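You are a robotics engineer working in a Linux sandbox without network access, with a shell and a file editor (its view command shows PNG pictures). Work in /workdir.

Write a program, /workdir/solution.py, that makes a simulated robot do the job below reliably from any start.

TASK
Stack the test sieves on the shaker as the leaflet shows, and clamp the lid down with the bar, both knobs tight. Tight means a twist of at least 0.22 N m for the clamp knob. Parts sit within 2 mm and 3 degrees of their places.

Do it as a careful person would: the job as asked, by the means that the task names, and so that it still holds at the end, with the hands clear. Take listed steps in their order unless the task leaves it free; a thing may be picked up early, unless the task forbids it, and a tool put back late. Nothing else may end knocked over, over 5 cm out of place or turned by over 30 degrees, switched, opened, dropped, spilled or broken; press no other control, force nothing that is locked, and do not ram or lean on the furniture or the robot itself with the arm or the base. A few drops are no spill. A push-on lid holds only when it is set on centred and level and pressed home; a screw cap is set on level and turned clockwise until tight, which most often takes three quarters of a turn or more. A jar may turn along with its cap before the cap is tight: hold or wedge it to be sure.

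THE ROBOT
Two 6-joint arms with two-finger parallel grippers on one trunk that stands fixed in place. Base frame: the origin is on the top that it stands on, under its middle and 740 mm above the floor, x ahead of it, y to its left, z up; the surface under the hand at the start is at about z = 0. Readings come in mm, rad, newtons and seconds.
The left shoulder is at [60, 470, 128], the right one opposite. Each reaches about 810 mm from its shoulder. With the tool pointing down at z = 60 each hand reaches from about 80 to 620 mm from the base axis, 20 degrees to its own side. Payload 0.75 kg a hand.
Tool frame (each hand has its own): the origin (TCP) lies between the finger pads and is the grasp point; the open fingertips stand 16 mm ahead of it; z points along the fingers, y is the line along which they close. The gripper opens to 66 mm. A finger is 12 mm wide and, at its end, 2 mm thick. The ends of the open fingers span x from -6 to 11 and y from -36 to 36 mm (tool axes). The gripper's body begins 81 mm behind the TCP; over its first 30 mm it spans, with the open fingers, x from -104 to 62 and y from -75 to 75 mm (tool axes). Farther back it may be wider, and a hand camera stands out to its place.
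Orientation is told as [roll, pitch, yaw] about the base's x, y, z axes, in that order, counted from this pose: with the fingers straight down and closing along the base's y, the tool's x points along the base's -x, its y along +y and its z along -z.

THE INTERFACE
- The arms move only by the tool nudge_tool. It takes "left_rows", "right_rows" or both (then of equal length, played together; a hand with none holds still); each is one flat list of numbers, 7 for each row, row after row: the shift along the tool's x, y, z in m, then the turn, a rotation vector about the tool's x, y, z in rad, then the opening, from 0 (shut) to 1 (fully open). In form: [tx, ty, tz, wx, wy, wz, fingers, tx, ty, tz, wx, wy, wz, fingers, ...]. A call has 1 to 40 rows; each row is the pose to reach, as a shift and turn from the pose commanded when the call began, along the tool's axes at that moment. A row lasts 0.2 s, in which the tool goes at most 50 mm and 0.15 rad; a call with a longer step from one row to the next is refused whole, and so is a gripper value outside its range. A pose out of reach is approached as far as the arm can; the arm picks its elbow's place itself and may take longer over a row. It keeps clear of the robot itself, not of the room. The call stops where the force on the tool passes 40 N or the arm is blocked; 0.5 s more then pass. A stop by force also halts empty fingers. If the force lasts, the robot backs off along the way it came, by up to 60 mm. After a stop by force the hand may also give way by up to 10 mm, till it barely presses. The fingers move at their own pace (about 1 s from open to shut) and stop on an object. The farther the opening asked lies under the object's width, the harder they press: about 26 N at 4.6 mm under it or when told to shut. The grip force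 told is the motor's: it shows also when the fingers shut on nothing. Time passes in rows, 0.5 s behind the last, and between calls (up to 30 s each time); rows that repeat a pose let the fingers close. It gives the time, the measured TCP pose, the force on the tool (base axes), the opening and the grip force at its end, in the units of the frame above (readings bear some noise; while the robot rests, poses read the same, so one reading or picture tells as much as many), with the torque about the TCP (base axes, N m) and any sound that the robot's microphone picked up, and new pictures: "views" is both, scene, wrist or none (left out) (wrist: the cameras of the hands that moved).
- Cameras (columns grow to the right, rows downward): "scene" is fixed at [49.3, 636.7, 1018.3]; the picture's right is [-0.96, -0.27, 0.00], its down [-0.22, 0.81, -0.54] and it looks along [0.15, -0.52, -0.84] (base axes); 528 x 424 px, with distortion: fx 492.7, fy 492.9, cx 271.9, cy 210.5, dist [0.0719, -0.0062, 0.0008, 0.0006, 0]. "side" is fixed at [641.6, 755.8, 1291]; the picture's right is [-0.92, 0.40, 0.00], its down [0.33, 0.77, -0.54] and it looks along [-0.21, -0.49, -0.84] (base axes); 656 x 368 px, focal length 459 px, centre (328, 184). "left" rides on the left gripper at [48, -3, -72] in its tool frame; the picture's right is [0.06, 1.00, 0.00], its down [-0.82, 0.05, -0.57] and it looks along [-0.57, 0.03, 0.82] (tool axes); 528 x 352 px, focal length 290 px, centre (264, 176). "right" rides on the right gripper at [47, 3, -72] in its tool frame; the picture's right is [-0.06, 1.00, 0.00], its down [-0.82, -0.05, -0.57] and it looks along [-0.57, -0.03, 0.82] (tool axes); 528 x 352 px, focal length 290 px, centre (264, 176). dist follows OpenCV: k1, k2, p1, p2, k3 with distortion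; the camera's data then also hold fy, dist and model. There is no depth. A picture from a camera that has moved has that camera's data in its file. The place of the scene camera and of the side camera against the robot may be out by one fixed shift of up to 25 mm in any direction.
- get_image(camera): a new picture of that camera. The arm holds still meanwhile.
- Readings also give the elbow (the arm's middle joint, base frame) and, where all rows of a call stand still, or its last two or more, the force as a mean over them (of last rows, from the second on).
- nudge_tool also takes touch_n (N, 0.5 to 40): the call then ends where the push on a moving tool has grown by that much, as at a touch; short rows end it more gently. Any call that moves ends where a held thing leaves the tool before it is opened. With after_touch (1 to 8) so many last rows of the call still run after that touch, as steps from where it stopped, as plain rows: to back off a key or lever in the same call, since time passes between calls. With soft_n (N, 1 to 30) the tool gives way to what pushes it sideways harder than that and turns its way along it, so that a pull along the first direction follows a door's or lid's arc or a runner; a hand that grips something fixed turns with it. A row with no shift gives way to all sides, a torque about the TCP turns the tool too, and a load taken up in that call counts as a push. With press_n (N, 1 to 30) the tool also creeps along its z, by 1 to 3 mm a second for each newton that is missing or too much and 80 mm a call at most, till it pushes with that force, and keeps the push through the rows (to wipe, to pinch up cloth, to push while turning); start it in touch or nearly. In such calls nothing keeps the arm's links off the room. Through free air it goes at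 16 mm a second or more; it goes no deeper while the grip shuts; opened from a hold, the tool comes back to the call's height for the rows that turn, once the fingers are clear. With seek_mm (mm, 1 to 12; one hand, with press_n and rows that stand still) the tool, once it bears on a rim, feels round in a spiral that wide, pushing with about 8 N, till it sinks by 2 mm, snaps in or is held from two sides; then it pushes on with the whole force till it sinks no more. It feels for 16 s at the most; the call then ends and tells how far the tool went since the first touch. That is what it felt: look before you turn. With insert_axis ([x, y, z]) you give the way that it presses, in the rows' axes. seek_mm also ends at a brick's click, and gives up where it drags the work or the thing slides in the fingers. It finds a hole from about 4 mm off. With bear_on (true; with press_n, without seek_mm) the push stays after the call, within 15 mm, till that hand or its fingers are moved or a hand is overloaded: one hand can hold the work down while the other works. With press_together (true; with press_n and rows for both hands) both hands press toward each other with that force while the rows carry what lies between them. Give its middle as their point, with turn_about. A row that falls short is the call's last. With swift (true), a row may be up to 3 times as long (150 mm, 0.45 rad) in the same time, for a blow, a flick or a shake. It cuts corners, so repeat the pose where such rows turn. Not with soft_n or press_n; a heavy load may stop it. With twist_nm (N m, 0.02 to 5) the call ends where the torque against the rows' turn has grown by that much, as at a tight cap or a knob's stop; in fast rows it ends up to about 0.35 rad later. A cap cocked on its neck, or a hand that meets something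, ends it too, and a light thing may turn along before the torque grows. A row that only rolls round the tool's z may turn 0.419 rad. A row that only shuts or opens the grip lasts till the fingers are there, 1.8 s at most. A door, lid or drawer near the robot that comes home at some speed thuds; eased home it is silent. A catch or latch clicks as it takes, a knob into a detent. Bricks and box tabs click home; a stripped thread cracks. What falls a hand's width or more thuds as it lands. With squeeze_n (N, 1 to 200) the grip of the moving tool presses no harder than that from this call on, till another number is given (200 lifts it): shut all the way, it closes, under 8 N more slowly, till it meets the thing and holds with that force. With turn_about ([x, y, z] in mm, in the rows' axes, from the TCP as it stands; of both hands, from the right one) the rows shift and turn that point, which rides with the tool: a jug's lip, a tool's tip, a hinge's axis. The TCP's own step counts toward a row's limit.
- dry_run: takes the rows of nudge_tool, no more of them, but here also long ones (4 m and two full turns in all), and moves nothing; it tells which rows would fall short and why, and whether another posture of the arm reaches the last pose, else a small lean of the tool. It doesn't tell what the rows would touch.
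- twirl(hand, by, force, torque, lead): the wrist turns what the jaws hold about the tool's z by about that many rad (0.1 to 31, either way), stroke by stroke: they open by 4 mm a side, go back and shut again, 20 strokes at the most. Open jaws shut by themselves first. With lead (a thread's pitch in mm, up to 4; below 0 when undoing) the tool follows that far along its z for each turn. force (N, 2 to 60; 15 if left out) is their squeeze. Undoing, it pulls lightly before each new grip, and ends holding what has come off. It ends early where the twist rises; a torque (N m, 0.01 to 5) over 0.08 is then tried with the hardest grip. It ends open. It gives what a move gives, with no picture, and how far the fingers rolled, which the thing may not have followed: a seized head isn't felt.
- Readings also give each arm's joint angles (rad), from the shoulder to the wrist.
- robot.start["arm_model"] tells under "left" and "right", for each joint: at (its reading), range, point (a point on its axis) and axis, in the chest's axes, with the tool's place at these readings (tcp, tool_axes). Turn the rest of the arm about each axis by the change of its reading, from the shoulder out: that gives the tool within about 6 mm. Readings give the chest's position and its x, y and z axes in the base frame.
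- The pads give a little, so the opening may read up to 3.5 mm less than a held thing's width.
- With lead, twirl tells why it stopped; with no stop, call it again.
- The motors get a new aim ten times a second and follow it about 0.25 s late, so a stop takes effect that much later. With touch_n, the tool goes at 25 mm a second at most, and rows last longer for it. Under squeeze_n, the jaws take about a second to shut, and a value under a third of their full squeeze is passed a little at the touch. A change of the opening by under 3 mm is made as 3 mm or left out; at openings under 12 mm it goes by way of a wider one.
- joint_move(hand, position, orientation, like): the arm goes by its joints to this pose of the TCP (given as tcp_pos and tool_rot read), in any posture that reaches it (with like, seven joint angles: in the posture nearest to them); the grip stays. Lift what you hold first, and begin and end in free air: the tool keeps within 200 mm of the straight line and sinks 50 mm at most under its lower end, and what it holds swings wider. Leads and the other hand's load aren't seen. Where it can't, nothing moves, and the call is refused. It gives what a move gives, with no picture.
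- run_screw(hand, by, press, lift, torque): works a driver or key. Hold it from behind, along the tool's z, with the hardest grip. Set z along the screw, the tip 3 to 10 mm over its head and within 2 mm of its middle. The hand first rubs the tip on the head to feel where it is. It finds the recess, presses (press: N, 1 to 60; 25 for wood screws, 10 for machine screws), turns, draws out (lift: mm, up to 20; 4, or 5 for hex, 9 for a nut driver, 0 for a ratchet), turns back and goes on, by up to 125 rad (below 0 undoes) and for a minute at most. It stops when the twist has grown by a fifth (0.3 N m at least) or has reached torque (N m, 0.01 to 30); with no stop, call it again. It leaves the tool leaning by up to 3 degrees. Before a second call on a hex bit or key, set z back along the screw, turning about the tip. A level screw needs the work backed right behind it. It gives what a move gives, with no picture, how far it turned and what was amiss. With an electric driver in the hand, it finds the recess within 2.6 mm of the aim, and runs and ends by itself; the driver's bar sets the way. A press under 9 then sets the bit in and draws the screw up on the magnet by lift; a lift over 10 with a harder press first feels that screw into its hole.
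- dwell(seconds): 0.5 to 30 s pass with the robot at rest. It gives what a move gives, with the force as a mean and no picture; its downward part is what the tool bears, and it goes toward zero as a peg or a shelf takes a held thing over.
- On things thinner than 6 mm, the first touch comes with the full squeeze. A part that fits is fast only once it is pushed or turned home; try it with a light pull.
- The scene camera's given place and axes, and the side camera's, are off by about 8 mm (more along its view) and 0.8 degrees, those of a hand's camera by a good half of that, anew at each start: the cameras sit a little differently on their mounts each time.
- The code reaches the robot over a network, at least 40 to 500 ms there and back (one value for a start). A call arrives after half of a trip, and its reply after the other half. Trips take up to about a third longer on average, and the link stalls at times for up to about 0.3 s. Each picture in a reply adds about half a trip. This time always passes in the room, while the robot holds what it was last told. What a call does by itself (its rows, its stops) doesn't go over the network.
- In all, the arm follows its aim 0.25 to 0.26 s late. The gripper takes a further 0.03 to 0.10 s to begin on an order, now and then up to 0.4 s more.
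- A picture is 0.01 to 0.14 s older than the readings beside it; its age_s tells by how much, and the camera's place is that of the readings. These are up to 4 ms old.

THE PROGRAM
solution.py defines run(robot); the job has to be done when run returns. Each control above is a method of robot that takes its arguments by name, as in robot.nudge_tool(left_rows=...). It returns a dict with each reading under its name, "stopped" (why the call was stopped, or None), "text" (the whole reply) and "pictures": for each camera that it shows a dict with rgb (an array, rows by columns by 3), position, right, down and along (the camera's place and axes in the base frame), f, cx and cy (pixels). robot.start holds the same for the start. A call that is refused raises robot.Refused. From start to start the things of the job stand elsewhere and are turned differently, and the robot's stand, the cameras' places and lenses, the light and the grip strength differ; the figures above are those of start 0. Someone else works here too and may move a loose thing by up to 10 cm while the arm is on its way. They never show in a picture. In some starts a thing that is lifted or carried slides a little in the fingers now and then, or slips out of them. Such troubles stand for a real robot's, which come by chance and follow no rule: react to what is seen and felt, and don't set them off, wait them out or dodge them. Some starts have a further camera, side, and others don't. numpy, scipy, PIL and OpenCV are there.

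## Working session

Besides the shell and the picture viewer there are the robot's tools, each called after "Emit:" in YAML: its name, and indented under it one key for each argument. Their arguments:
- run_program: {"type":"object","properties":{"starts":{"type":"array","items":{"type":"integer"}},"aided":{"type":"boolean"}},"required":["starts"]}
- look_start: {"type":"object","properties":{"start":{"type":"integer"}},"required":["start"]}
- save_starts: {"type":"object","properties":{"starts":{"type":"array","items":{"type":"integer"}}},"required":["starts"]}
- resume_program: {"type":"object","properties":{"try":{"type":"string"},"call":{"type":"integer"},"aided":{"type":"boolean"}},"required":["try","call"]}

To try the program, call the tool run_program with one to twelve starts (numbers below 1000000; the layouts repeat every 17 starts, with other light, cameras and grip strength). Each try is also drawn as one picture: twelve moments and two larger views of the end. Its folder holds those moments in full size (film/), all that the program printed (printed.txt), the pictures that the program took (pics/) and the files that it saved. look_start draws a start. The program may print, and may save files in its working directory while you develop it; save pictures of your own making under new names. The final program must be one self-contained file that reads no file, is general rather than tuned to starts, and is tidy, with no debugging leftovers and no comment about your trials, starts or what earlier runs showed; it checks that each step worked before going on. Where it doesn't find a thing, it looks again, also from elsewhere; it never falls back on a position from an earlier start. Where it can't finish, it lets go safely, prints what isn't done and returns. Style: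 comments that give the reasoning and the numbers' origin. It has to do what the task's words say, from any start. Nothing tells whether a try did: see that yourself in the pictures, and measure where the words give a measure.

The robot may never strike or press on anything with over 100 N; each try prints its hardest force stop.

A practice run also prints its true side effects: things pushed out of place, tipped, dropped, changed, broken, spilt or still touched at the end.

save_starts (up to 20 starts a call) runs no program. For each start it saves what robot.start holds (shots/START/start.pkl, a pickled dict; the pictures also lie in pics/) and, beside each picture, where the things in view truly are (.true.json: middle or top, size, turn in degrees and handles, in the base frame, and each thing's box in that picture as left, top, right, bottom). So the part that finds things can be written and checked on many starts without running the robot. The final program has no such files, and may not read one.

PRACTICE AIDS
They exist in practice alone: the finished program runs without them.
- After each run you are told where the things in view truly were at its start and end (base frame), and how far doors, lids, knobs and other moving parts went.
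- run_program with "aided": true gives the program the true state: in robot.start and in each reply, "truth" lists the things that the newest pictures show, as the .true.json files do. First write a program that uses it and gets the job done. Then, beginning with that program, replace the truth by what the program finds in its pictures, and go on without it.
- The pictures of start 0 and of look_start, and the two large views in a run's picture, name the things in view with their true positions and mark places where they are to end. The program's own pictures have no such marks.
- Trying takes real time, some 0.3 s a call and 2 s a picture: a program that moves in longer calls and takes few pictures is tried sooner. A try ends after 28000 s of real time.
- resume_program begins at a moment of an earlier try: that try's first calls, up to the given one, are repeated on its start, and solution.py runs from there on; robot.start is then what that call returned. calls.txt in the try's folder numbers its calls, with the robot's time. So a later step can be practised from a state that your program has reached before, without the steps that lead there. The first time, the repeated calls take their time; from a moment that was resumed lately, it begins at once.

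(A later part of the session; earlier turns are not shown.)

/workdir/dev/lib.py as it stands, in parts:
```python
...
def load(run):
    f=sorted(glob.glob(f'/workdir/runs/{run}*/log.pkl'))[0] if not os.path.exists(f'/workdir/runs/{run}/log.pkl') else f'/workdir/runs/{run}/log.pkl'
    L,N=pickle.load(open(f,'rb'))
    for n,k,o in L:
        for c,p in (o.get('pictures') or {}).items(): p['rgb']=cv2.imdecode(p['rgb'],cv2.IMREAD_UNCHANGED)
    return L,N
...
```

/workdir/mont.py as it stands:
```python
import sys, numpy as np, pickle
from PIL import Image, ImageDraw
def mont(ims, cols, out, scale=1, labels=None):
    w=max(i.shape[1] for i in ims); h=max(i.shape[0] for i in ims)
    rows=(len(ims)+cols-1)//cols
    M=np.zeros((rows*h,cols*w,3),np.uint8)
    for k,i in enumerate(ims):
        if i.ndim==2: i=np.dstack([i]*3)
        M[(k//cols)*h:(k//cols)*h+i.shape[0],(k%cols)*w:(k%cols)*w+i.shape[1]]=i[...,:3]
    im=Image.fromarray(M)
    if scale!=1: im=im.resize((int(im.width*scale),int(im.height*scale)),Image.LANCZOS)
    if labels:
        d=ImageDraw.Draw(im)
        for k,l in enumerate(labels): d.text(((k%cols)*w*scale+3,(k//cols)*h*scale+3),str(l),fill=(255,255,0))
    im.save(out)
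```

```bash
cd /workdir && cat src/a_geom.py src/b_arm.py
```

```text
"""Stack the test sieves on the shaker, lay the bar over the lid and tighten both knobs.

The motors' readings are some degrees off and the joints are soft, so the work goes by the hand cameras:

1. Each arm sights the empty shaker from several postures and is calibrated on it.  All poses are in its frame.
2. Pictures from above give the loose parts, and a map of what else stands on the bench.
3. Each part is looked at before the grasp, in the fingers, and after it is let go.  What has been moved, has
   slipped or sits cocked is found again and taken anew.  What no arm can bring in one go stops over on the bench.
4. The stack is drawn upright by the lid, the bar is laid on, and the knobs are run down and tightened by feel.

Lengths are in mm and angles in rad unless they say otherwise.
"""

from functools import cached_property, partial
from itertools import islice

import cv2
import numpy as np
from scipy.optimize import least_squares
from scipy.sparse.csgraph import dijkstra
from scipy.spatial.transform import Rotation

# ---------------------------------------------------------------- poses

UP = np.array([0.0, 0.0, 1.0])
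FINGERS_DOWN = np.diag([-1.0, 1.0, -1.0])  # the tool's axes at roll = pitch = yaw = 0


class Failure(Exception):
    """A step did not work; the text says which."""


class Setback(Failure):
    """A failure after which it is worth beginning the step anew."""


def turn(axis, angle):
    """Rotation matrices about x (0), y (1) or z (2), for one angle or an array of them."""
    angle = np.asarray(angle, float)
    i, j = (axis + 1) % 3, (axis + 2) % 3
    m = np.zeros(angle.shape + (3, 3))
    m[..., axis, axis] = 1.0
    m[..., i, i] = m[..., j, j] = np.cos(angle)
    m[..., j, i] = np.sin(angle)
    m[..., i, j] = -np.sin(angle)
    return m


def from_rotvec(w):
    return Rotation.from_rotvec(w).as_matrix()


def to_rotvec(m):
    return Rotation.from_matrix(m).as_rotvec()


def unit(v):
    return v / (np.linalg.norm(v, axis=-1, keepdims=True) + 1e-12)


def bell(offsets, width):
    """A bell curve over the level part of offsets (n, 3), 1 at its top."""
    return np.exp(-0.5 * (offsets[:, :2] ** 2).sum(1) / width ** 2)


class Pose:
    """A place p (mm) and axes R (columns), or an array of such."""

    def __init__(self, p=(0, 0, 0), R=np.eye(3)):
        p, R = np.asarray(p, float), np.asarray(R, float)
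        shape = np.broadcast_shapes(p.shape[:-1], R.shape[:-2])
        self.p, self.R = np.broadcast_to(p, shape + (3,)), np.broadcast_to(R, shape + (3, 3))

    def __matmul__(self, other):
        return Pose(self.p + np.einsum("...ij,...j->...i", self.R, other.p), self.R @ other.R)

    def __getitem__(self, index):
        return Pose(self.p[index], self.R[index])

    def __call__(self, points):
        """Points (n, 3) of this frame, in the outer one."""
        return self.p[..., None, :] + points @ np.swapaxes(self.R, -1, -2)

    def inverse(self):
        back = np.swapaxes(self.R, -1, -2)
        return Pose(-np.einsum("...ij,...j->...i", back, self.p), back)

    def shifted(self, by):
        return Pose(self.p + by, self.R)

    def moved(self, twist):
        """Shifted by twist[:3] and turned in place by twist[3:], both in outer axes."""
        return Pose(self.p + twist[:3], from_rotvec(twist[3:]) @ self.R)

    def minus(self, other):
        """The twist that takes other to this pose."""
        return np.concatenate([self.p - other.p, to_rotvec(self.R @ np.swapaxes(other.R, -1, -2))], -1)

    def lean(self):
        """Degrees between its z and the vertical."""
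        return np.degrees(np.arccos(min(1.0, abs(self.R[2, 2]))))

    def yaw(self):
        return np.arctan2(self.R[1, 0], self.R[0, 0])


def joined(arrays):
    """One array of poses from several."""
    return Pose(np.vstack([poses.p for poses in arrays]), np.vstack([poses.R for poses in arrays]))


def yawed(angle):
    return Pose(R=turn(2, angle))


def hand_axes(yaw, pitch=0.0, roll=0.0):
    """Axes of a hand that points down; a negative pitch swings the fingers the way its camera looks."""
    return turn(2, yaw) @ turn(1, pitch) @ turn(0, roll) @ FINGERS_DOWN


# ---------------------------------------------------------------- the arms

FULL_OPENING = 66.0
JOINTS = [0, 1, 3, 4, 5, 6]  # the third of the seven told angles is always 0
PITCHES = [1, 2, 4]  # of the six that are left
WAIST_LIMIT, ELBOW_LIMIT = 1.33, 2.58  # beyond these the controller holds the arm off the robot's body
HOME = np.array([0.0, -0.335, 1.585, 0.0, 1.9, 0.0])  # straight ahead of its shoulder, the TCP 326 mm up
# Fitted to aims and readings, each joint's degrees, and its degrees more per metre of overhang.
DROOP = np.radians([[0, 0.23, -0.19, 0, 0, 0], [0, -3.35, -0.6, 0, 0, 0]])  # aim minus reading, friction apart
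DEAD_BAND = np.radians([[0.14, 0.24, 0.42, 0.12, 0.16, 0.13], [0, 1.8, 0, 0, 0, 0]])  # friction, to either side
ROW_MM, ROW_RAD = 30.0, 0.11  # top pace: leaves room under a row's limits for the dead-band jumps

# An arm's calibration: joint zeros (6), the hand camera's error (6), the base's pose in the
# shaker's frame (6), and the give of shoulder, elbow and wrist per metre of overhang (3).
ZERO, MOUNT, BASE, GIVE = slice(0, 6), slice(6, 12), slice(12, 18), slice(18, 21)
# Spread of each before any picture, after the robot's description.  The waist's zero is the
# same thing as a turn of the base, and the base's x, y and yaw are wholly open.
CALIBRATION_SPREAD = np.array([1e-4, 0.015, 0.015, 0.08, 0.03, 0.08, 4, 4, 4, 0.007, 0.007, 0.007,
                               300, 300, 1.5, 0.003, 0.003, 0.5, 0.01, 0.01, 0.01])


class Chain:
    """Nominal kinematics of one arm, sized from robot.start["arm_model"]."""

    def __init__(self, start, name):
        model = start["arm_model"][name]
        points, axes = np.array(model["point"]), np.array(model["axis"])
        self.sign = np.sign(axes[0, 2])  # the left arm's waist and roll joints count the other way
        self.shoulder = points[1] + start["chest position"]
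        self.upper = np.linalg.norm(points[3] - points[1])
        self.fore = np.linalg.norm(points[5] - points[3])
        self.hand = np.linalg.norm(model["tcp"] - points[5])
        reach = points[3] - points[1]
        waist = self.sign * model["at"][0]
        # The upper arm is cranked: at a reading of 0 it already leans forward by this much.
        self.crank = np.arctan2(reach[0] * np.cos(waist) + reach[1] * np.sin(waist), reach[2]) - model["at"][1]
        self.low, self.high = np.array(model["range"])[JOINTS].T
        self.high[[0, 2]] = WAIST_LIMIT, ELBOW_LIMIT

    def links(self, q):
        """Elbow, wrist and tool pose for joint angles (..., 6)."""
        s = self.sign
        R = turn(2, s * q[..., 0]) @ turn(1, q[..., 1] + self.crank)
        elbow = self.shoulder + self.upper * R[..., 2]
        R = R @ turn(1, q[..., 2] - self.crank)
        wrist = elbow + self.fore * R[..., 2]
        R = R @ turn(2, s * q[..., 3]) @ turn(1, q[..., 4])
        return elbow, wrist, Pose(wrist + self.hand * R[..., 2], R @ turn(2, s * q[..., 5]))

    def forward(self, q):
        return self.links(q)[2]

    def inverse(self, pose):
        """Elbow-up joint angles for a pose or an array of them; NaN where it is too far."""
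        s = self.sign
        w = pose.p - self.hand * pose.R[..., 2] - self.shoulder
        waist, out = np.arctan2(w[..., 1], w[..., 0]), np.hypot(w[..., 0], w[..., 1])
        cos = (out ** 2 + w[..., 2] ** 2 - self.upper ** 2 - self.fore ** 2) / (2 * self.upper * self.fore)
        bend = np.arccos(np.where(np.abs(cos) < 1, cos, np.nan))
        lean = np.arctan2(out, w[..., 2]) - np.arctan2(self.fore * np.sin(bend), self.upper + self.fore * np.cos(bend))
        m = np.swapaxes(turn(2, waist) @ turn(1, lean + bend), -1, -2) @ pose.R
        return np.stack([s * waist, lean - self.crank, bend + self.crank, s * np.arctan2(m[..., 1, 2], m[..., 0, 2]),
                         np.arccos(np.clip(m[..., 2, 2], -1, 1)), s * np.arctan2(m[..., 2, 1], -m[..., 2, 0])], -1)

    def jacobian(self, q):
        return self.forward(q + 1e-5 * np.eye(6)).minus(self.forward(q)).T / 1e-5

    def overhang(self, q):
        """How far (m) the tool stands out from each joint that bears weight: shoulder, elbow and wrist."""
        pitch = np.cumsum(q[..., PITCHES], -1) + [self.crank, 0, 0]
        return np.cumsum((np.sin(pitch) * [0.3, 0.3, 0.12])[..., ::-1], -1)[..., ::-1] @ np.eye(6)[PITCHES]

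    def slack(self, q):
        """How far (rad) the nearest joint is from its end, a straight elbow counting as one."""
        ends = np.minimum(q - self.low, self.high - q).min(-1)
        return np.nan_to_num(np.minimum(ends, (q[..., 2] - self.crank) / 3), nan=-1.0)


class Arm:
    """One arm: where it truly is, given its calibration, and how to get it somewhere exactly.

    Joint angles q are always the motors'; poses are true ones, in the shaker's frame.
    """

    def __init__(self, robot, name):
        self.robot, self.name = robot, name
        self.chain = Chain(robot.start, name)
        self.calibration = np.zeros(21)
        self.sightings = []  # pictures of the shaker that the calibration rests on
        self.bench_colour = BENCH_GREEN  # as this hand's camera shows it
        self.read(robot.start)
        self.mount = self.told_pose(robot.start).inverse() @ told_camera(robot.start["pictures"][name])
        self.opening = FULL_OPENING
        self.bias = np.zeros(6)  # added to the aims, for what the joints have lately missed
        self.aim = self.aim_for(self.q)  # the joint angles that stand commanded
        self.shunned = []  # postures that it lately failed to get to, or to work from
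        self.held, self.hold = None, None  # the Part in the fingers, and its pose in the tool's frame

    # -- where it is

    def told_pose(self, reply):
        return Pose(reply[self.name + "_tcp_pos"], hand_axes(*reply[self.name + "_tool_rot"][::-1]))

    def read(self, reply):
        """Take the joint angles from a reply; the told TCP pose has noise of its own and halves theirs."""
        q = np.array(reply[self.name + "_joint angles"])[JOINTS]
        weight = np.array([5.0] * 3 + [1300.0] * 3)  # 0.2 mm and 0.75 mrad of noise
        system = np.vstack([self.chain.jacobian(q) * weight[:, None], 1400 * np.eye(6)])
        gap = self.told_pose(reply).minus(self.chain.forward(q)) * weight
        self.q = q + np.linalg.lstsq(system, np.r_[gap, np.zeros(6)], rcond=None)[0]
        self.width = reply[self.name + "_width"]
        self.reply = reply

    def joint_error(self, q, calibration):
        """True minus read joint angles."""
        return calibration[ZERO] + calibration[GIVE] @ np.eye(6)[PITCHES] * self.chain.overhang(q)

    def base(self, calibration=None):
        return Pose().moved((self.calibration if calibration is None else calibration)[BASE])

    def pose_at(self, q, calibration=None):
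        calibration = self.calibration if calibration is None else calibration
        return self.base(calibration) @ self.chain.forward(q + self.joint_error(q, calibration))

    def camera_in_hand(self, calibration=None):
        return self.mount.moved((self.calibration if calibration is None else calibration)[MOUNT])

    def angles_for(self, pose):
        true = self.chain.inverse(self.base().inverse() @ pose)
        return true - self.joint_error(true - self.calibration[ZERO], self.calibration)

    @property
    def pose(self):
        return self.pose_at(self.q)

    @property
    def shoulder(self):
        return self.base()(self.chain.shoulder[None])[0]

    # -- moving

    def send(self, aims, **options):
        """Command the joint aims one after the other.  Returns why they were cut short, or None."""
        aims = np.vstack([self.aim, aims])
        poses = self.chain.forward(aims)
        steps = poses[1:].minus(poses[:-1])
        # A row may go 50 mm and 0.15 rad: split what is longer.
        pieces = 1 + np.maximum(np.linalg.norm(steps[:, :3], axis=1) / 42, np.linalg.norm(steps[:, 3:], axis=1) / 0.135)
        aims = np.vstack([np.linspace(a, b, int(n) + 1)[1:] for a, b, n in zip(aims, aims[1:], pieces)])
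        while len(aims):
            poses = self.chain.forward(self.aim).inverse() @ self.chain.forward(aims)
            turns = Rotation.from_matrix(poses.R)
            # A call's turns must stay under half a circle, or they would run the other way round.
            count = min(40, int(np.argmax(np.r_[turns.magnitude() > 2.8, True])))
            rows = np.c_[poses.p / 1000, turns.as_rotvec(), np.full(len(aims), self.opening / FULL_OPENING)]
            try:
                reply = self.robot.nudge_tool(**{self.name + "_rows": rows[:count].ravel().tolist()}, **options)
            except self.robot.Refused as refusal:
                return "refused: %s" % refusal
            self.read(reply)
            self.aim, aims = aims[count - 1], aims[count:]
            trouble = reply["stopped"] or next((reply[key] for key in reply if "out of reach" in key), None)
            if trouble:  # after a stop, the controller aims at where the arm is, give or take 2 degrees
                self.aim, self.bias = self.q.copy(), np.zeros(6)
            if self.held and not self.opening and ("left the tool" in str(trouble) or not self.grips(self.held)):
                part, self.held = self.held, None
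                part.lose(self.pose @ self.hold, askew=True)
                raise Setback("the %s slipped out of the fingers" % part.name)
            if trouble:
                return trouble
        return None

    def grips(self, part):
        """Whether the shut fingers stand as far apart as the part is thick, give or take what the pads yield."""
        return max(0.7, part.thickness - 6) < self.width < part.thickness + 4

    def aim_for(self, q, way=0):
        """What has to be commanded for the joints to get to q, each moving this way (-1 to 1)."""
        weights = np.array([np.ones(6), self.chain.overhang(q)])
        return q + self.bias + (weights * (DROOP + way * DEAD_BAND)).sum(0)

    def follow(self, path, rest=2, learn=True, **options):
        """Run through the joint angles of path, each joint aimed one dead band ahead of its motion.

        With learn, the way is through free air, so that what is missed at its end is droop or friction.
        """
        if np.isnan(path).any():
            return "out of reach"
        aims, last, way, idle = [], self.q, np.zeros(6), np.zeros(6)
        for q in [*path] + [path[-1]] * (rest + 1):
            # Kept aimed ahead for long, a joint would creep on; aimed at the middle of its band, it stands.
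            idle = (idle + 1) * (np.abs(q - last) < np.radians(0.005))
            way = np.clip(way + (q - last) / np.radians(0.2), -1, 1) * (idle <= rest)
            aims.append(self.aim_for(q, way))
            last = q
        trouble = self.send(np.array(aims), **options)
        if learn and not trouble:
            self.bias += 0.4 * np.clip(last - self.q, -0.02, 0.02)
            # Rows are relative, so a bias that lasts means that something else stands commanded than was thought.
            self.aim, self.bias = self.aim - 0.25 * self.bias, 0.75 * self.bias
        return trouble

    def eased(self, angles_along, pace):
        """Joint angles, one set a row, along a curve over 0..1: gentle at both ends, at most pace mm a row."""
        poses = self.chain.forward(angles_along(np.linspace(0, 1, 13)))
        steps = poses[1:].minus(poses[:-1])
        rows = 12 * max(np.linalg.norm(steps[:, :3], axis=1).max() / pace,
                        np.linalg.norm(steps[:, 3:], axis=1).max() / ROW_RAD)
        speed = np.ones(int(np.ceil(rows)) + 2)
        speed[0] = speed[-1] = 0.35
        speed[1] = speed[-2] = 0.7
        return angles_along(np.cumsum(speed) / speed.sum())

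    def swing(self, q, pace=ROW_MM):
        """Go to the joint angles q, all joints in step."""
        first = self.q
        return self.follow(self.eased(lambda t: first + t[:, None] * (q - first), pace))

    def slide(self, pose, pace=10.0, **options):
        """Go to the pose in a straight line."""
        first = self.pose
        twist = pose.minus(first)

        def along(t):
            q = self.angles_for(Pose(first.p + t[:, None] * twist[:3], from_rotvec(t[:, None] * twist[3:]) @ first.R))
            # A stretched arm may start just outside what the model reaches: go by the joints there.
            return np.where(np.isnan(q), self.q + t[:, None] * (self.angles_for(pose) - self.q), q)

        if self.chain.slack(self.angles_for(pose)) <= 0:
            return "out of reach"
        return self.follow(self.eased(along, pace), **options)

    def settle(self, pose, within=0.5, tries=6, pace=10.0):
        """Slide to the pose and correct until it is met.  True if it is.

        Height gets three times the tolerance: it is the coarsest axis, and contact ends a descent anyway.
        """
        for _ in range(tries):
            if self.slide(pose, pace):
                return False
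            miss = self.pose.minus(pose)
            if max(np.hypot(*miss[:2]), abs(miss[2]) / 3, 50 * np.linalg.norm(miss[3:])) < within:
                return True
        return False

    def grip(self, opening, **options):
        """Set the fingers' opening (mm); a row that does only that lasts until they are there."""
        self.opening = opening
        return self.send(np.array([self.aim] * 3), **options)

    def look(self):
        return View(self, self.robot.get_image(camera=self.name)["pictures"][self.name])


def told_camera(picture):
    axes = np.array([picture["right"], picture["down"], picture["along"]]).T
    return Pose(picture["position"], Rotation.from_matrix(axes).as_matrix())
```

```bash
cd /workdir && cat src/f_parts.py
```

```text
# ---------------------------------------------------------------- the parts
# Sizes (mm) are from fits to close hand-camera pictures.  A part's frame lies under its middle, z up.

class Overhead:
    """A picture's tones as seen from straight above, for things about 16 mm over a level."""

    CELL = 2.0

    def __init__(self, view, level=0.0):
        self.view, eye = view, view.camera.p
        reach = min(420, 1.3 * (eye[2] - level))
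        middle = eye + np.clip(view.on_plane(view.centre, level) - eye, -0.35 * reach, 0.35 * reach)
        self.grid = flat_grid(middle, reach, self.CELL, level + 16)
        self.uv = view.pixels(self.grid)
        # Seen flatter than 35 degrees, things smear too much for flat templates.
        self.seen = (view.sees(self.uv) & (unit(eye - self.grid)[..., 2] > 0.57)).astype(np.float32)

    def ring(self, tone, inner, outer, least=0.7, unseen=0.0):
        """The mean of a tone over a ring (mm) round each cell, where at least so much of the ring is seen."""
        mean = disc_mean(sample(tone, self.uv), self.seen, inner / self.CELL, outer / self.CELL, least)
        return np.nan_to_num(mean, nan=unseen)

    def poses(self, score, least):
        return [Pose(self.grid[at] - 16 * UP) for at in peaks_of(score, least, 30 / self.CELL)[:4]]


TILTS = (0, -10, 10, -20, 20, -30, 30)  # of the hand about its closing line, which leaves the pads upright
TIP_CORNERS = np.array([[-3.5, 0, 16], [8.0, 0, 16]])
PAD_MIDDLE, TIP_MIDDLE = np.array([[2.8, 0, 9.0], [2.8, 0, 16.0]])  # of the part of the pads that touches; of its end


def pinches(place, tilts, yaw=0.0, roll=0.0, touch=PAD_MIDDLE):
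    """Hand poses at each tilt with a point of the pads over a place and the fingertips' lowest corner at its height."""
    R = hand_axes(yaw, np.radians(tilts), np.radians(roll))
    return Pose(place - np.c_[(R @ touch)[:, :2], (R @ TIP_CORNERS.T)[:, 2].min(1)], R)


def radius_at(height, eye, points):
    """How far from a part's axis the rays from the eye to the points cross a height."""
    return np.linalg.norm((eye + (points - eye) * (height - eye[2]) / (points[:, 2:] - eye[2]))[:, :2], axis=1)


class Part:
    """A loose part.  Its pose is None while it isn't known where it lies."""

    radius = height = 0.0
    thickness = 0.0  # between the pads
    engagement = 0.0  # how far it drops over or into what it is set on
    seated_within = 4.0  # mm of its place's height: half of what it would stand too high otherwise
    best_tilt = 0  # of the hand that holds it
    turns = np.radians(np.arange(0, 360, 10))  # about its own z, after which it is as before
    lies_at, spread = 0.0, np.array([15, 15, 1.5, 0.006, 0.006, 1e-4])  # its height on the bench; that pose's doubt
    # What a fit has to reach: the share of its edges found, the agreement of its faces, the bare bench round it.
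    # Each lies between what the part itself gives and what the leaflet's drawings or other parts give.
    proof = (0.0, 0.0, 0.0)

    def __init__(self, name):
        self.name, self.pose, self.placed = name, None, False
        self.last_seen, self.askew = None, False  # askew: it has fallen or is cocked, and may lie anyhow
        self.strictness = 1.0  # the part of the proof that is asked for
        self.cramped = False  # it lies hard by something, or at the end of an arm's reach

    def lose(self, last_seen, askew=False):
        self.pose, self.placed, self.last_seen, self.askew = None, False, last_seen, askew or self.askew

    @property
    def opening(self):
        """How far the pads open for it; at the least, what the hand's place is unsure by, twice on either side."""
        return self.thickness + (9 if self.cramped else 20)

    def likeness(self, view):
        return None

    def fit(self, view, guess, spread, within, starts=(None,)):
        """Its best pose in the picture, looked for within so many mm of the guess, or of each of other starts."""
        pixel = np.linalg.norm(guess.p - view.camera.p) / view.f
        reach = np.clip(within / pixel, 3, 24)
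        reaches, likeness = np.geomspace(reach, 2, 3 + int(reach / 4)), self.likeness(view)
        # Small features show where a pixel is under 0.6 mm.  The guess decides, so all starts are scored alike.
        shape = partial(self.edges, near=bool(pixel < 0.6))
        return best_of(fit_shape(view, shape, guess, spread, reaches, likeness, start) for start in starts)

    def fit_askew(self, view, guess, tilt):
        """Its pose about a guess, where it may be off its level, and tipped any way by about tilt (rad)."""
        spread = np.r_[self.spread[:2], 40 * tilt, tilt, tilt, self.spread[5]]
        tipped = [guess.moved(tilt * np.r_[20 * out + 30 * UP, along]) for _, along, out in zip(*circle(1, 0, 6))]
        return best_of(self.fit(view, guess, spread, within, [guess] + tipped) for within in (2.5, 6))

    def fit_lying(self, view, guess):
        """Its pose about a guess: on the bench or, if it may be askew and that fits clearly better, tipped."""
        # Heights from afar are vague, so they are not carried over.
        lying = Pose(guess.p * [1, 1, 0] + self.lies_at * UP, turn(2, guess.yaw()))
        starts = [guess] + [lying.shifted(by * UP) for by in {-self.lies_at, self.lies_at}]
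        flat = best_of(self.fit(view, lying, self.spread, within, starts) for within in (3, 9))
        tipped = self.askew and self.fit_askew(view, guess, 0.15)
        fit = tipped if tipped and tipped.score > 1.15 * flat.score else flat
        if fit.pose.p[2] < -3:  # deeper under the bench than the calibration errs: it is nearer on that line of sight
            fit.pose = Pose(view.on_plane(view.pixels(fit.pose.p), -3), fit.pose.R)
        return fit

    def fits_in(self, view, levels):
        """Its poses wherever the picture shows something like it: on the bench or, if it fell, at any of the levels."""
        levels = [level for level in levels if level < view.camera.p[2] - 80 and self.askew]
        guesses = [guess for level in {0, *levels} for guess in self.candidates(view.overhead(level))]
        # On the shaker it has no bare bench round it to stand out from, so its last place counts as a guess too.
        return [self.fit_lying(view, guess) for guess in guesses + [self.last_seen] * self.askew]

    def agreement(self, view, pose):
        """How well (0 to 1) the worst of its faces in view shows the tone that it would have at this pose."""
        shown = (view.mean_at(tone, pose(points), None) for points, tone in self.faces(view))
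        return min((value for value in shown if value is not None), default=0.0)

    def bench_round(self, view, pose):
        """The share of bare bench just outside its outline."""
        edges = self.edges(pose.inverse()(view.camera.p[None])[0], near=False)
        return view.mean_at(view.tones.bare, pose(edges.points + 9 * edges.out)[:edges.first_run])

    def proven(self, view, fit, new=False):
        """Whether the fit shows this part.  Less will do where it is expected; elsewhere it also has to stand free."""
        say('     ', self.name, fit.pose.p, 'lean', fit.pose.lean(), 'share', fit.share, 'iv', fit.in_view, 'ag', self.agreement(view, fit.pose), 'br', self.bench_round(view, fit.pose), 'new' * new) if VERBOSE else 0  #DBG
        in_view, share, agreement, bench = (self.strictness * np.array([0.75, *self.proof]) if new else
                                            (0.4, 0.8 * self.proof[0], 0.7 * self.proof[1], -1))
        return (fit.in_view > in_view and fit.share > share and self.agreement(view, fit.pose) > agreement
                and (self.askew or self.bench_round(view, fit.pose) > bench))

    def stretches(self):
        """Grasps for where the wrist can't get over it.  At steeper ones, the hand's body would meet the bench."""
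        return self.grasps((-50, -40, 40))

    def pinched(self, hold):
        """Where the closing pads push it, from this pose in the tool's frame."""
        return hold.shifted([0, -hold(np.array([[0, 0, self.height - 5]]))[0, 1], 0])

    def footprint(self):
        return np.vstack([circle(share * self.radius, 0, 12)[0] for share in (0.4, 0.85)])

    def balls(self):
        """Balls (x, y, z, radius) that fill it."""
        return np.c_[circle(self.radius - 12, self.height / 2, 10)[0], np.full(10, self.height / 2)]

    def solids(self):
        axis = self.pose.R[:, 2]
        middle = self.pose.p + axis * self.height / 2
        flat, aslant = abs(axis[2]), np.hypot(*axis[:2])
        return [Prism(middle, middle[2] + flat * self.height / 2 + aslant * self.radius, self.radius + aslant * 3)]


class Dish(Part):
    """The pan or a sieve: a 20 mm wall on a tapered skirt that drops into the one below."""

    radius, inner, height, thickness, engagement = 40.2, 38.1, 27.0, 2.5, 7.0
    floor_radius, floor = 34.0, 8.6
    pinch_radius = 38.6  # a little inside the wall's middle, for the inner pad bridges its curve
    seated_within = 2.2  # resting on the rim below, a dish is 4 mm too high and leans by 6 degrees or more
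    best_tilt = 20  # with the camera raised by this, the whole rim is in the picture

    def inside(self, eye, radius, height, cue, count):
        """As much of a circle down inside it as shows over the rim and past the ledge round the floor."""
        points, along, out = circle(radius, height, count)
        shows = radius_at(self.height, eye, points) < self.inner - 1.5
        shows &= (height >= self.floor) | (radius_at(self.floor, eye, points) < self.floor_radius - 1)
        return points[shows], along[shows], -out[shows], cue

    def grasps(self):
        # It is wider than the hand opens, so its wall is pinched, with the tips 4 mm over the mesh.
        return joined([pinches(np.array([0, side * self.pinch_radius, 14.0]), TILTS) for side in (-1, 1)])

    def stretches(self):
        # The hand leans out over the near wall, and the closing pads swing the far side up.
        return joined([pinches(np.array([0, side * self.pinch_radius, 16.0]), [0], roll=-side * lean, touch=TIP_MIDDLE)
                       for side in (-1, 1) for lean in (25, 36, 47)])

    def pinched(self, hold):
        axis = hold.R[:, 2]
        hold = Pose(TIP_MIDDLE, turn(0, np.arctan(axis[1] / axis[2]))) @ hold.shifted(-TIP_MIDDLE)
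        x, y, _ = hold(np.array([[0, 0, self.height - 6]]))[0]
        return hold.shifted([PAD_MIDDLE[0] - x, np.sign(y) * self.pinch_radius - y, 0])


class Pan(Dish):
    proof = (0.78, 0.65, 0.5)

    def edges(self, eye, near):
        # Its polished outside mirrors the bench, so only the rim shows and, from close by, the floor.
        return Edges((*circle(self.radius, self.height, 96), ANY), (*circle(self.inner, self.height, 60 * near), ANY),
                     self.inside(eye, self.floor_radius, self.floor, ANY, 60 * near))

    def faces(self, view):
        # Its rim tells it from a sieve, and its middle from the lid, whose knob may look pale under a lamp.
        pale = view.tones.pale
        tones = {7: pale * (1 - 0.7 * view.tones.black), 20: pale, 30: pale, 37: pale}
        return [(circle(radius, self.height, 24)[0], tone) for radius, tone in tones.items()]

    def candidates(self, overhead):
        tones = overhead.view.tones
        score = (overhead.ring(tones.pale, 0, 34) - 2 * overhead.ring(tones.dark, 0, 18)
                 - overhead.ring(1 - tones.bare, 48, 58, 0.4, 1))
        return overhead.poses(score, 0.35)


class Sieve(Dish):
    proof = (0.33, 0.42, 0.3)

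    def __init__(self, name, hue, saturation):
        super().__init__(name + " sieve")
        self.hue, self.saturation = hue, saturation

    def likeness(self, view):
        return view.tones.hued(self.hue, self.saturation)

    def edges(self, eye, near):
        # Where the glossy outside faces the eye, it shows now the paint and now the bench: leave that out.
        points, along, out = circle(self.radius, self.height, 96)
        away = out @ eye < self.radius + 0.05 * eye[2]
        lip = circle(self.inner, self.height, 96)
        behind = radius_at(self.floor, eye, lip[0])
        over_mesh, over_wall = behind < self.floor_radius - 1, behind > self.inner + 2
        # From close by, the mesh's edge shows, the corner behind the ledge, and through the mesh the skirt's foot.
        within = (self.floor_radius, self.floor, COLOUR), (37.1, 10, ANY), (33.6, 0.3, ANY)
        return Edges((points[away], along[away], out[away], COLOUR),
                     (lip[0][over_mesh], lip[1][over_mesh], -lip[2][over_mesh], COLOUR),
                     (*(each[over_wall][::2] for each in lip), DARK),
                     *(self.inside(eye, *each, 60 * near) for each in within))

    def faces(self, view):
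        paint = self.likeness(view)
        # From afar the rim is a pixel wide and blurred: take the best of the pixels about it.
        return [(circle(38.7, self.height, 36)[0], cv2.dilate(paint, np.ones((3, 3), np.uint8))),
                (circle(12, 17, 12)[0], 1 - paint)]

    def candidates(self, overhead):
        paint = self.likeness(overhead.view)
        rim, within, outside = (overhead.ring(paint, *ring) for ring in ((35, 42, 0.55), (0, 20, 0.3), (56, 62, 0.3)))
        return overhead.poses(rim - within - outside, 0.22)


class Lid(Part):
    radius, height, thickness, engagement, disc_top = 40.0, 26.0, 24.0, 7.0, 10.0
    seated_within, proof = Dish.seated_within, (0.7, 0.65, 0.6)

    def grasps(self, tilts=TILTS):
        return pinches((self.disc_top + 3) * UP, tilts)

    def edges(self, eye, near):
        points, along, out, cue = drum_outline(eye, self.radius, 8.5, 9.5, ANY, 96)
        clear = ~behind_column(eye, points, (0, 0), self.thickness / 2 + 1, self.height + 1)
        return Edges((points[clear], along[clear], out[clear], cue),
                     drum_outline(eye, self.thickness / 2, self.disc_top, self.height, DARK, 36))

    def faces(self, view):
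        return [(circle(32, self.disc_top, 24)[0], view.tones.pale), (circle(7, self.height, 12)[0], view.tones.black)]

    def candidates(self, overhead):
        tones = overhead.view.tones
        score = (np.minimum(overhead.ring(tones.pale, 20, 34), overhead.ring(tones.black, 0, 10))
                 - overhead.ring(1 - tones.bare, 48, 58, 0.4, 1))
        return overhead.poses(score, 0.3)


class Knob(Part):
    radius, height, thickness, boss, bore = 17.8, 20.0, 36.0, 6.0, 4.2
    engagement = 4.0  # it drops 1 mm only, but is kept higher: a brush against the stud cocks it in the fingers
    proof = (0.76, 0.5, 0.6)
    turned = 0.0  # rad that the hand has given it since it was set on its stud

    def grasps(self, tilts=TILTS):
        return pinches((self.boss + 1) * UP, tilts, touch=PAD_MIDDLE * UP)  # on the wrist's axis, to be turned by it

    def edges(self, eye, near):
        # From close by its bore shows, which still places it where its outline is lost against the black bar.
        return Edges(drum_outline(eye, self.radius, self.boss, self.height, DARK, 60),
                     (*circle(self.bore, self.height, 36 * near), ANY))

    def faces(self, view):
        return [(circle(radius, self.height, 16)[0], view.tones.black) for radius in (8, 14)]

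    def candidates(self, overhead):
        tones = overhead.view.tones
        score = (np.minimum(overhead.ring(tones.black, 0, 16), overhead.ring(tones.bare, 26, 34, 0.5))
                 - overhead.ring(tones.black, 24, 30, 0.5))
        return overhead.poses(score, 0.45)


class Bar(Part):
    """It lies along its own y, as it does on the posts."""

    half, height, hole = (15.0, 95.0), 12.0, 5.0
    radius, thickness, engagement = half[0], 2 * half[0], STUD_TOP - POST_SHOULDER
    turns = np.array([0, np.pi])
    lies_at, spread = 7.0, np.array([15, 15, 7, 0.06, 0.06, 0.1])  # it may lie on its rest, or lean on it
    proof = (0.8, 0.4, 0.3)

    def grasps(self, tilts=TILTS):
        # Off the bench its height is less sure, but there is room for the fingertips to go deeper.
        depth, places = 2.5 if self.pose.p[2] < 4 else 0.5, (0, -30, 30) if self.cramped else (0,)
        return joined([pinches(np.array([0, y, depth]), tilts, np.pi / 2) for y in places])

    def edges(self, eye, near):
        runs = []
        for axis, count in ((0, 48), (1, 14)):
            for side in (-1, 1):
                out, along = side * np.eye(3)[axis], np.eye(3)[1 - axis]
                line = out * self.half[axis] + np.linspace(-0.95, 0.95, count)[:, None] * along * self.half[1 - axis]
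                runs.append((line + (0 if out @ eye > self.half[axis] else self.height) * UP, along, out, BLACK))
        holes = [(*circle(self.hole, self.height, 16 * near, (0, y)), ANY) for y in (-POST_Y, POST_Y)]
        return Edges(*runs, *holes)

    def faces(self, view):
        dark, green = view.tones.dark, view.tones.green
        on, off = np.maximum(dark, 0.6 * (1 - green)), 1 - dark * (1 - green)  # under a lamp it is pale, but not green
        # Lines across it, just inside and outside its ends, show whether it has been pushed lengthwise.
        lines = [((x, -88), (x, 88), on) for x in (-9, 9)]
        lines += [((-9, side * y), (9, side * y), tone) for side in (-1, 1) for y, tone in ((89, on), (112, off))]
        return [(np.linspace([*first, self.height], [*last, self.height], 30), tone) for first, last, tone in lines]

    def candidates(self, overhead):
        dark, seen = sample(overhead.view.tones.dark, overhead.uv)[::2, ::2].copy(), overhead.seen[::2, ::2].copy()
        x, y = np.meshgrid(*[np.arange(-112, 113, 2 * overhead.CELL)] * 2, indexing="ij")
        yaws, scores = np.radians(np.arange(0, 180, 6)), []
        for yaw in yaws:
            across, along = np.abs(np.cos(yaw) * x + np.sin(yaw) * y), np.abs(np.cos(yaw) * y - np.sin(yaw) * x)
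            on, beside, beyond = (masked_mean(dark, seen, kernel, least) for kernel, least in (
                ((across < 13) & (along < 93), 0.7), ((np.abs(across - 30) < 6) & (along < 93), 0.4),
                ((across < 13) & (np.abs(along - 106) < 6), 0.25)))
            scores.append(np.nan_to_num(on - beside - 0.3 * beyond))
        return [Pose(overhead.grid[::2, ::2][at] - 10 * UP, turn(2, yaws[np.argmax(scores, 0)[at]]))
                for at in peaks_of(np.max(scores, 0), 0.6, 12)[:3]]

    def footprint(self):
        return np.array([[x, y, 0] for x in (-12, 12) for y in np.linspace(-90, 90, 13)])

    def balls(self):
        return np.array([[x, y, 6, 8] for x in (-8, 8) for y in np.linspace(-88, 88, 11)])

    def solids(self):
        ends = self.pose(np.array([[0, side * self.half[1], self.height] for side in (-1, 1)]))[:, 2]
        return [Prism(self.pose.p, ends.max(), half=self.half, yaw=self.pose.yaw(), low=ends.min() - self.height)]


# The leaflet's order from the pan up, finest mesh first, with the hue (degrees) and
# saturation of each sieve's paint as Tones counts them.
SIEVE_PAINTS = {"purple": (-64, 0.55), "yellow": (76, 1.0), "blue": (-111, 0.8), "red": (33, 1.1),
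                "green": (163, 0.55), "orange": (52, 1.1)}
VERBOSE = True  #DBG


# ---------------------------------------------------------------- the bench's map

class BenchMap:
    """Where pictures have shown bare bench, and from that, what else stands on it."""

    def __init__(self):
        self.grid = flat_grid((0, 0), MAP_HALF, MAP_CELL, 0)
        self.bare, self.pale, self.seen = np.zeros((3,) + self.grid.shape[:2], np.float32)
        self.explained = np.zeros(self.seen.shape, bool)  # by the robot, the shaker, or a part that lies or lay there

    def shown(self, view):
        """The cells that the picture shows from well above, and their pixels."""
        eye, uv = view.camera.p, view.pixels(self.grid)
        seen = view.sees(uv) & (unit(eye - self.grid)[..., 2] > 0.55)
        for y in (-POST_Y, POST_Y):  # the polished posts mirror the bench and would pass for it
            seen[seen] = ~behind_column(eye, self.grid[seen], (0, y), POST_RADIUS + 2, STUD_TOP)
        return seen, uv

    def add(self, view):
        seen, uv = self.shown(view)
        # Seen past a tall thing from one side, a cell is bare though that thing hides it from another.
        self.bare = np.maximum(self.bare, seen * cv2.blur(sample(view.tones.bare, uv), (3, 3)))
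        self.pale += seen * sample(view.tones.pale, uv)
        self.seen += seen

    def explain(self, solids, within):
        self.explained |= gaps(self.grid + 5 * UP, solids) < within

    def leaflet(self):
        """The Tent whose front foot best parts bare bench from paper, with bare bench at its ends; or None."""
        seen = ((self.seen > 0) & ~(self.explained & (self.bare < 0.5))).astype(np.float32)
        paper = (self.pale / np.maximum(self.seen, 1) * (1 - self.bare)).astype(np.float32)
        x, y = np.meshgrid(*[np.arange(-260, 261, MAP_CELL)] * 2, indexing="ij")
        best, tent = 0.0, None
        for yaw in np.radians(np.arange(-24, 25, 2)):
            back = np.cos(yaw) * x + np.sin(yaw) * y
            along = np.abs(np.cos(yaw) * y - np.sin(yaw) * x) - Tent.half_length
            before = masked_mean(self.bare, seen, (np.abs(back + 10) < 10) & (along < 0), 0.2)
            behind = masked_mean(paper - self.bare, seen, (np.abs(back - 12) < 12) & (along < 0), 0.2)
            beside = masked_mean(self.bare, seen, (np.abs(back - 20) < 20) & (np.abs(along - 15) < 15), 0.2)
            score = np.nan_to_num(before + behind + np.nan_to_num(beside) - 1.7)
            at = np.unravel_index(score.argmax(), score.shape)
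            if score[at] > best:
                best, tent = score[at], Tent(Pose(self.grid[at], turn(2, yaw)))
        say('tent', best, tent and tent.back.inverse().p, tent and np.degrees(tent.back.inverse().yaw()))  #DBG
        return tent

    def furniture(self):
        """The leaflet, and any other unexplained thing of a jar's breadth, which is taken to be as tall as it."""
        tent = self.leaflet()
        strange = (self.seen > 0) & (self.bare < 0.5) & ~self.explained
        if tent:
            strange &= gaps(self.grid, [tent]) > 40
        # A 65 mm disc fits into a jar, but not into the bar's flat rest or the cable.
        strange = cv2.morphologyEx(strange.astype(np.uint8), cv2.MORPH_OPEN, disc(13))
        return [Patches(strange > 0, Tent.top)] + ([tent] if tent else [])
```

```bash
cd /workdir && cat dev/lib.py dev/harness.py; echo ----; cat tmp/t_route.py; echo ----; cat tmp/r5.py; echo ---; cat dev/e16.py; ls runs/051_start80/ | head -40; python -c "
import pickle; print(pickle.load(open('tmp/by.pkl','rb')))"
```

```text
import sys,glob,pickle,time,json,os; sys.path.insert(0,'/workdir')
from mont import mont
for _f in sorted(glob.glob('/workdir/src/*.py')): exec(compile(open(_f).read(),_f,'exec'))
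np.set_printoptions(precision=2,suppress=True,linewidth=220)
def say(*a): pass
def note(*a,**k): pass
def tw(t): return np.r_[t[:3], np.degrees(t[3:])]
def load(run):
    f=sorted(glob.glob(f'/workdir/runs/{run}*/log.pkl'))[0] if not os.path.exists(f'/workdir/runs/{run}/log.pkl') else f'/workdir/runs/{run}/log.pkl'
    L,N=pickle.load(open(f,'rb'))
    for n,k,o in L:
        for c,p in (o.get('pictures') or {}).items(): p['rgb']=cv2.imdecode(p['rgb'],cv2.IMREAD_UNCHANGED)
    return L,N
class Rb:
    def __init__(s,start): s.start=start
NAMES=['pan','purple','yellow','blue','red','green','orange','lid','bar','knob','knob']
def dataset(run):
    """cell with final calibrations, all views, truth in shaker frame (approx)"""
    L,N=load(run); c=Cell(Rb(L[0][2])); views=[]; truth={}
    for a in c.arms:
        a.calibration=[k['c'] for t,i,k in N if t=='cal' and k['name']==a.name][-1]; a.sightings=[0]*5
    for i,(n,k,o) in enumerate(L):
        if 'left_tcp_pos' in o:
            for a in c.arms: a.read(o)
        for a in c.arms:
            if i and a.name in o.get('pictures',{}):
                v=View(a,o['pictures'][a.name]); v.rgb=o['pictures'][a.name]['rgb']; v.i=i; v.survey=any(t=='survey' and j==i for t,j,_ in N); views.append(v)
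        T=o.get('truth') or []
        if len(T)>=len(truth.get('all',[])): truth['all']=T
        for t in T:
            if t['name'] in('leaflet','bar rest'): truth[t['name']]=t
    mid=-(c.arms[0].base().inverse().p+c.arms[1].base().inverse().p)/2
    truth['shift']=mid*[1,1,0]
    return c,views,truth
RUNS=sorted([os.path.basename(p) for p in glob.glob('/workdir/runs/01[12]_*')],key=lambda s:int(s.split('start')[1]))
VERBOSE=False
import zlib, io
class _U(pickle.Unpickler):
    def persistent_load(s, p): return None if p in ('robot','none') else globals()[p]
def restore(path): return _U(io.BytesIO(zlib.decompress(open(path,'rb').read()))).load()
def part_named(n):
    return Pan(n) if n=='pan' else Lid(n) if n=='lid' else Bar(n) if n=='bar' else Knob(n) if n=='knob' else Sieve(n.split()[0],*SIEVE_PAINTS[n.split()[0]])
def overlay(L,i,k,S=1.25,draw=True):
    pic=L[i][2]['pictures'][k['arm']]; im=cv2.resize(pic['rgb'],None,fx=S,fy=S,interpolation=cv2.INTER_CUBIC)
    if draw and k.get('pose'):
        P=Pose(*k['pose']); C=Pose(*k['cam']); e=part_named(k['part']).edges(P.inverse()(C.p[None])[0],np.linalg.norm(P.p-C.p)<174)
        l=(P(e.points)-C.p)@C.R; uv=(l[:,:2]/l[:,2:]*pic['f']+[pic['cx'],pic['cy']])*S-0.5
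        for u,d in zip(uv,l[:,2]):
            if d>5 and np.abs(u).max()<3000: cv2.circle(im,(int(u[0]*16),int(u[1]*16)),16,(255,0,0),-1,cv2.LINE_AA,4)
    cv2.putText(im,str(i),(5,20),0,0.7,(255,255,0),2)
    return im
def grid_save(ims,cols=2,path='tmp/a.png'):
    from PIL import Image
    ims=list(ims)
    while len(ims)%cols: ims.append(ims[0]*0)
    Image.fromarray(np.vstack([np.hstack(ims[i:i+cols]) for i in range(0,len(ims),cols)])).save(path)
def replay(run):
    """cell from the run's first checkpoint, and a function giving the View of call i"""
    L,N=load(run); d=sorted(glob.glob(f'/workdir/runs/{run}*'))[0]
    c=restore(sorted(glob.glob(d+'/ckpt_*.z'),key=lambda s:int(s.split('_')[-1][:-2]))[0])
    def view(i):
        name=list(L[i][2]['pictures'])[0]; a=c.arms[name=='right']; j=i
        while 'left_tcp_pos' not in L[j][2]: j-=1
        a.read(L[j][2]); v=View(a,L[i][2]['pictures'][name]); v.rgb=L[i][2]['pictures'][name]['rgb']; v.truth=L[i][2].get('truth'); v.i=i; return v
    return c,L,N,view
def draw(v,pts,box=None,S=2,gamma=0.75):
    x0,y0,w,h=box or (0,0,528,352)
    im=cv2.resize(np.uint8(255*(v.rgb[y0:y0+h,x0:x0+w]/255.)**gamma),None,fx=S,fy=S,interpolation=cv2.INTER_CUBIC)
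    for u in v.pixels(pts):
        if abs(u).max()<2000: cv2.circle(im,tuple(int(x) for x in ((u-[x0,y0]+.5)*S-.5)*16),14,(255,0,0),-1,16,4)
    cv2.putText(im,str(v.i),(5,20),0,0.7,(255,255,0),2)
    return im
Arm.shunned=[]
class CloseView(View):
    def __init__(s,r):
        s.rgb=cv2.imdecode(r['png'],cv2.IMREAD_UNCHANGED); s.image=cv2.GaussianBlur(s.rgb.astype('f'),(0,0),0.7); s.f=r['f']; s.centre=r['centre']
        s.free=np.unpackbits(r['free']).reshape(352,528); s.overheads={}; s.i=r['i']; s.cam=Pose(*r['cam']); s.arm=type('A',(),dict(bench_colour=r['bench']))
    camera=property(lambda s:s.cam)
def closeups(kind=None,part=None):
    for f in sorted(glob.glob('/workdir/tmp/close/*.pkl')):
        for r in pickle.load(open(f,'rb')):
            if (not kind or r['kind']==kind) and (not part or any(p in r['part'] for p in part.split())): yield r
def matches(v,part,pose,reach=2):
    camera=v.camera; edges=part.edges(pose.inverse()(camera.p[None])[0],np.linalg.norm(pose.p-camera.p)<174); points=pose(edges.points); uv=v.pixels(points)
    normals=unit(v.pixels(points+0.1*edges.along@pose.R.T)-uv)[:,::-1]*[1,-1]; outward=v.pixels(points+0.1*edges.out@pose.R.T)-uv
    normals*=np.where((normals*outward).sum(1)<0,-1,1)[:,None]; seen=v.sees(uv)
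    off,st=v.edges_near(uv[seen],normals[seen],edges.cues[seen],reach,part.likeness(v))
    return uv[seen],off,st,edges.points[seen]
def show_fit(v,part,pose,S=1.3,gamma=0.7,text=''):
    im=cv2.resize(np.uint8(255*(v.rgb/255.)**gamma),None,fx=S,fy=S,interpolation=cv2.INTER_CUBIC)
    for u,o,s,_ in zip(*matches(v,part,pose)):
        cv2.circle(im,tuple(int(x) for x in ((u+.5)*S-.5)*16),22,(255,255,0) if abs(o)<1 and s>4.3 else (255,0,255) if s>4.3 else (255,0,0),-1,16,4)
    cv2.putText(im,str(v.i)+text,(5,int(345*S)),0,0.6,(255,255,0),2); return im
def hold_fit(r,v=None):
    v=v or CloseView(r); part=part_named(r['part']); hand=Pose(*r['hand']); guess=Pose(*r['guess'])
    A=type('A',(),dict(held=part,pose=hand,hold=hand.inverse()@guess,look=lambda s:v,width=r['width'],name=r['arm']))()
    got=[]; globals()['note']=lambda *a,**k: got.append(k); log=[]; globals()['say']=lambda *a: log.append(a)
    try: Handler.check_hold(None,A)
    except Setback: pass
    return v,part,Pose(*got[0]['pose']),log[-1]
def far(st,i): return CloseView(next(r for r in pickle.load(open(f'/workdir/tmp/far/{st}.pkl','rb')) if r['i']==i))
def crop(v,p,pts=np.zeros((0,3)),w=100,S=2.6,gamma=0.8,text=''):
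    u=v.pixels(p); x0,y0=int(np.clip(u[0]-w/2,0,528-w)),int(np.clip(u[1]-w/2,0,352-w)); im=draw(v,pts,(x0,y0,w,w),S,gamma)
    cv2.putText(im,text,(5,int(w*S)-6),0,0.5,(255,255,0),1); return im
Part.cramped=False

# ---- development harness
import pickle, time, traceback
np.set_printoptions(precision=2, suppress=True, linewidth=220)
NOTES = []; JOB = []
SPY = None
def say(*a):
    a = [round(float(x), 2) if isinstance(x, (float, np.floating)) else x for x in a]
    print('[%d]' % (len(SPY.log) - 1 if SPY else 0), *a, file=open('say.txt', 'a'))
def note(tag, **k):
    NOTES.append((tag, len(SPY.log) - 1 if SPY else 0, k))
def tw(t): return np.r_[t[:3], np.degrees(t[3:])]
class Spy:
    def __init__(s, robot):
        global SPY
        s.robot = robot; s.start = robot.start; s.Refused = robot.Refused; s.log = [('start', {}, robot.start)]; SPY = s
    def __getattr__(s, name):
        def call(**k):
            o = getattr(s.robot, name)(**k)
            s.log.append((name, k, o))
            odd = [(a, b) for a, b in o.items() if 'reach' in a or 'sound' in a]
            if o.get('stopped') or odd: say('   !!', name, o.get('stopped'), odd)
            return o
        return call
    def save(s):
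        L = []
        for n, k, o in s.log:
            o = dict(o)
            if o.get('pictures'):
                o['pictures'] = {c: dict(p, rgb=cv2.imencode('.png', np.asarray(p['rgb']))[1]) for c, p in o['pictures'].items()}
            L.append((n, k, o))
        pickle.dump((L, NOTES), open('log.pkl', 'wb'))
_run = run
def run(robot):
    spy = Spy(robot); t = time.process_time()
    try:
        _run(spy)
    except Exception:
        say(traceback.format_exc()); print(traceback.format_exc().splitlines()[-1])
        if JOB: checkpoint(JOB[0], 'failure')
    finally:
        say('cpu', time.process_time() - t, 'time', spy.log[-1][2].get('time_s')); spy.save()
import zlib, io, os
class _P(pickle.Pickler):
    def persistent_id(s, o):
        if isinstance(o, Spy): return 'robot'
        if o is UNKNOWN_BENCH: return 'UNKNOWN_BENCH'
        if isinstance(o, type) and globals().get(o.__name__) is o and o.__module__ == Pose.__module__: return o.__name__
        if isinstance(o, (Tones, Overhead)) or isinstance(o, np.ndarray) and o.shape == (352, 528, 3): return 'none'
class _U(pickle.Unpickler):
    def persistent_load(s, p): return SPY if p == 'robot' else None if p == 'none' else globals()[p]
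def checkpoint(job, tag=''):
    b = io.BytesIO(); _P(b).dump(job); n = len(SPY.log) - 1
    open('ckpt_%d.z' % n, 'wb').write(zlib.compress(b.getvalue(), 1)); say('checkpoint', tag, n)
def restore(path):
    return _U(io.BytesIO(zlib.decompress(open(path, 'rb').read()))).load()
----
exec(open('dev/lib.py').read())
def say(*a):
    if 'route' in a[0] : print(*a)
def fake_swing(self,q,pace=0): self.q=q
Arm.swing=fake_swing
for run,ck in (('014_start0',78),('014_start6',82)):
    c=restore(f'runs/{run}/ckpt_{ck}.z')
    for k,p in enumerate(c.parts):
        goal=Pose([0,0,42+20*k]) if k<8 else Pose([0,0,208]) if k==8 else Pose([0,78*(2*k-19),220])
        for leg in range(3):
            t0=time.time(); arm,g,t=c.plan(p,goal); print(p.name,arm.name,round(g.lean()),t.p)
            c.take_turn(arm); arm.width=p.opening; c.travel(arm,arm.angles_for((p.pose@g).shifted(HOVER*UP)))
            arm.q=arm.angles_for((p.pose@g).shifted(45*UP)); arm.held,arm.hold,p.pose,arm.width=p,g.inverse(),None,p.thickness
            c.check_hold=lambda a:None
            at=c.bring(arm,t); arm.held=None; p.pose=at; arm.q=arm.angles_for((at@g).shifted(28*UP)); arm.width=p.opening
            if t is goal: p.placed=True; break
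        print('      %.1fs'%(time.time()-t0))
----
exec(open('/workdir/dev/lib.py').read())
L,N=load('051_start80'); c=restore('runs/051_start80/ckpt_448.z'); a=c.arms[0]
a.read(L[460][2]); q0=a.q.copy()
print(L[461][2]['text'][:1200])
rows=np.array(L[461][1]['left_rows']).reshape(-1,7)
P=a.chain.forward(q0)@Pose(rows[:,:3]*1000,from_rotvec(rows[:,3:6])); Q=a.chain.inverse(P)
S=c.solids(a,but=[c.knobs[0],c.knobs[1]])
balls=hand_balls(35)
for i,q in enumerate(Q):
    elbow,wrist,tool=a.chain.links(q+a.joint_error(q,a.calibration))
    fore=elbow+np.linspace(0,.85,6)[:,None]*(wrist-elbow)
    cen=a.base()(np.vstack([tool(balls[:,:3]),fore])); r=np.r_[balls[:,3],[40]*6]
    G=np.array([gaps(cen,[s])-r for s in S]); k,b=np.unravel_index(G.argmin(),G.shape)
    mast=(gaps(cen,S[:2])-r).min()
    print(i+1,np.degrees(q).round(0),a.pose_at(q).p.round(0),'gap',G.min().round(1),getattr(S[k],'place',None) and np.round(S[k].place),getattr(S[k],'radius',None),S[k].top,'ball',balls[b] if b<len(balls) else 'fore',cen[b].round(0),'mast',mast.round(0))
---
def run(robot):
    job = restore('/workdir/runs/045_start76/ckpt_128.z'); JOB.append(job)
    for a in job.arms: a.read(robot.start)
    job.mount(job.dishes[1], Pose([0, 0, PLATE_Z + STACK_PITCH]))
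    job.withdraw()
calls.txt
ckpt_107.z
ckpt_129.z
ckpt_156.z
ckpt_179.z
ckpt_204.z
ckpt_228.z
ckpt_254.z
ckpt_295.z
ckpt_338.z
ckpt_362.z
ckpt_448.z
ckpt_497.z
ckpt_586.z
ckpt_634.z
ckpt_83.z
film
film.png
log.pkl
pics
printed.txt
say.txt
solution.py
{12: 'runs/043_start63/ckpt_83.z', 13: 'runs/043_start64/ckpt_83.z', 14: 'runs/045_start82/ckpt_85.z', 15: 'runs/043_start66/ckpt_81.z', 16: 'runs/043_start67/ckpt_86.z', 3: 'runs/044_start71/ckpt_78.z', 0: 'runs/043_start68/ckpt_78.z', 1: 'runs/043_start69/ckpt_81.z', 2: 'runs/044_start70/ckpt_87.z', 4: 'runs/044_start72/ckpt_84.z', 5: 'runs/045_start90/ckpt_81.z', 6: 'runs/044_start74/ckpt_83.z', 7: 'runs/044_start75/ckpt_78.z', 8: 'runs/045_start76/ckpt_78.z', 9: 'runs/045_start77/ckpt_78.z', 10: 'runs/045_start78/ckpt_90.z', 11: 'runs/045_start79/ckpt_78.z'}
```

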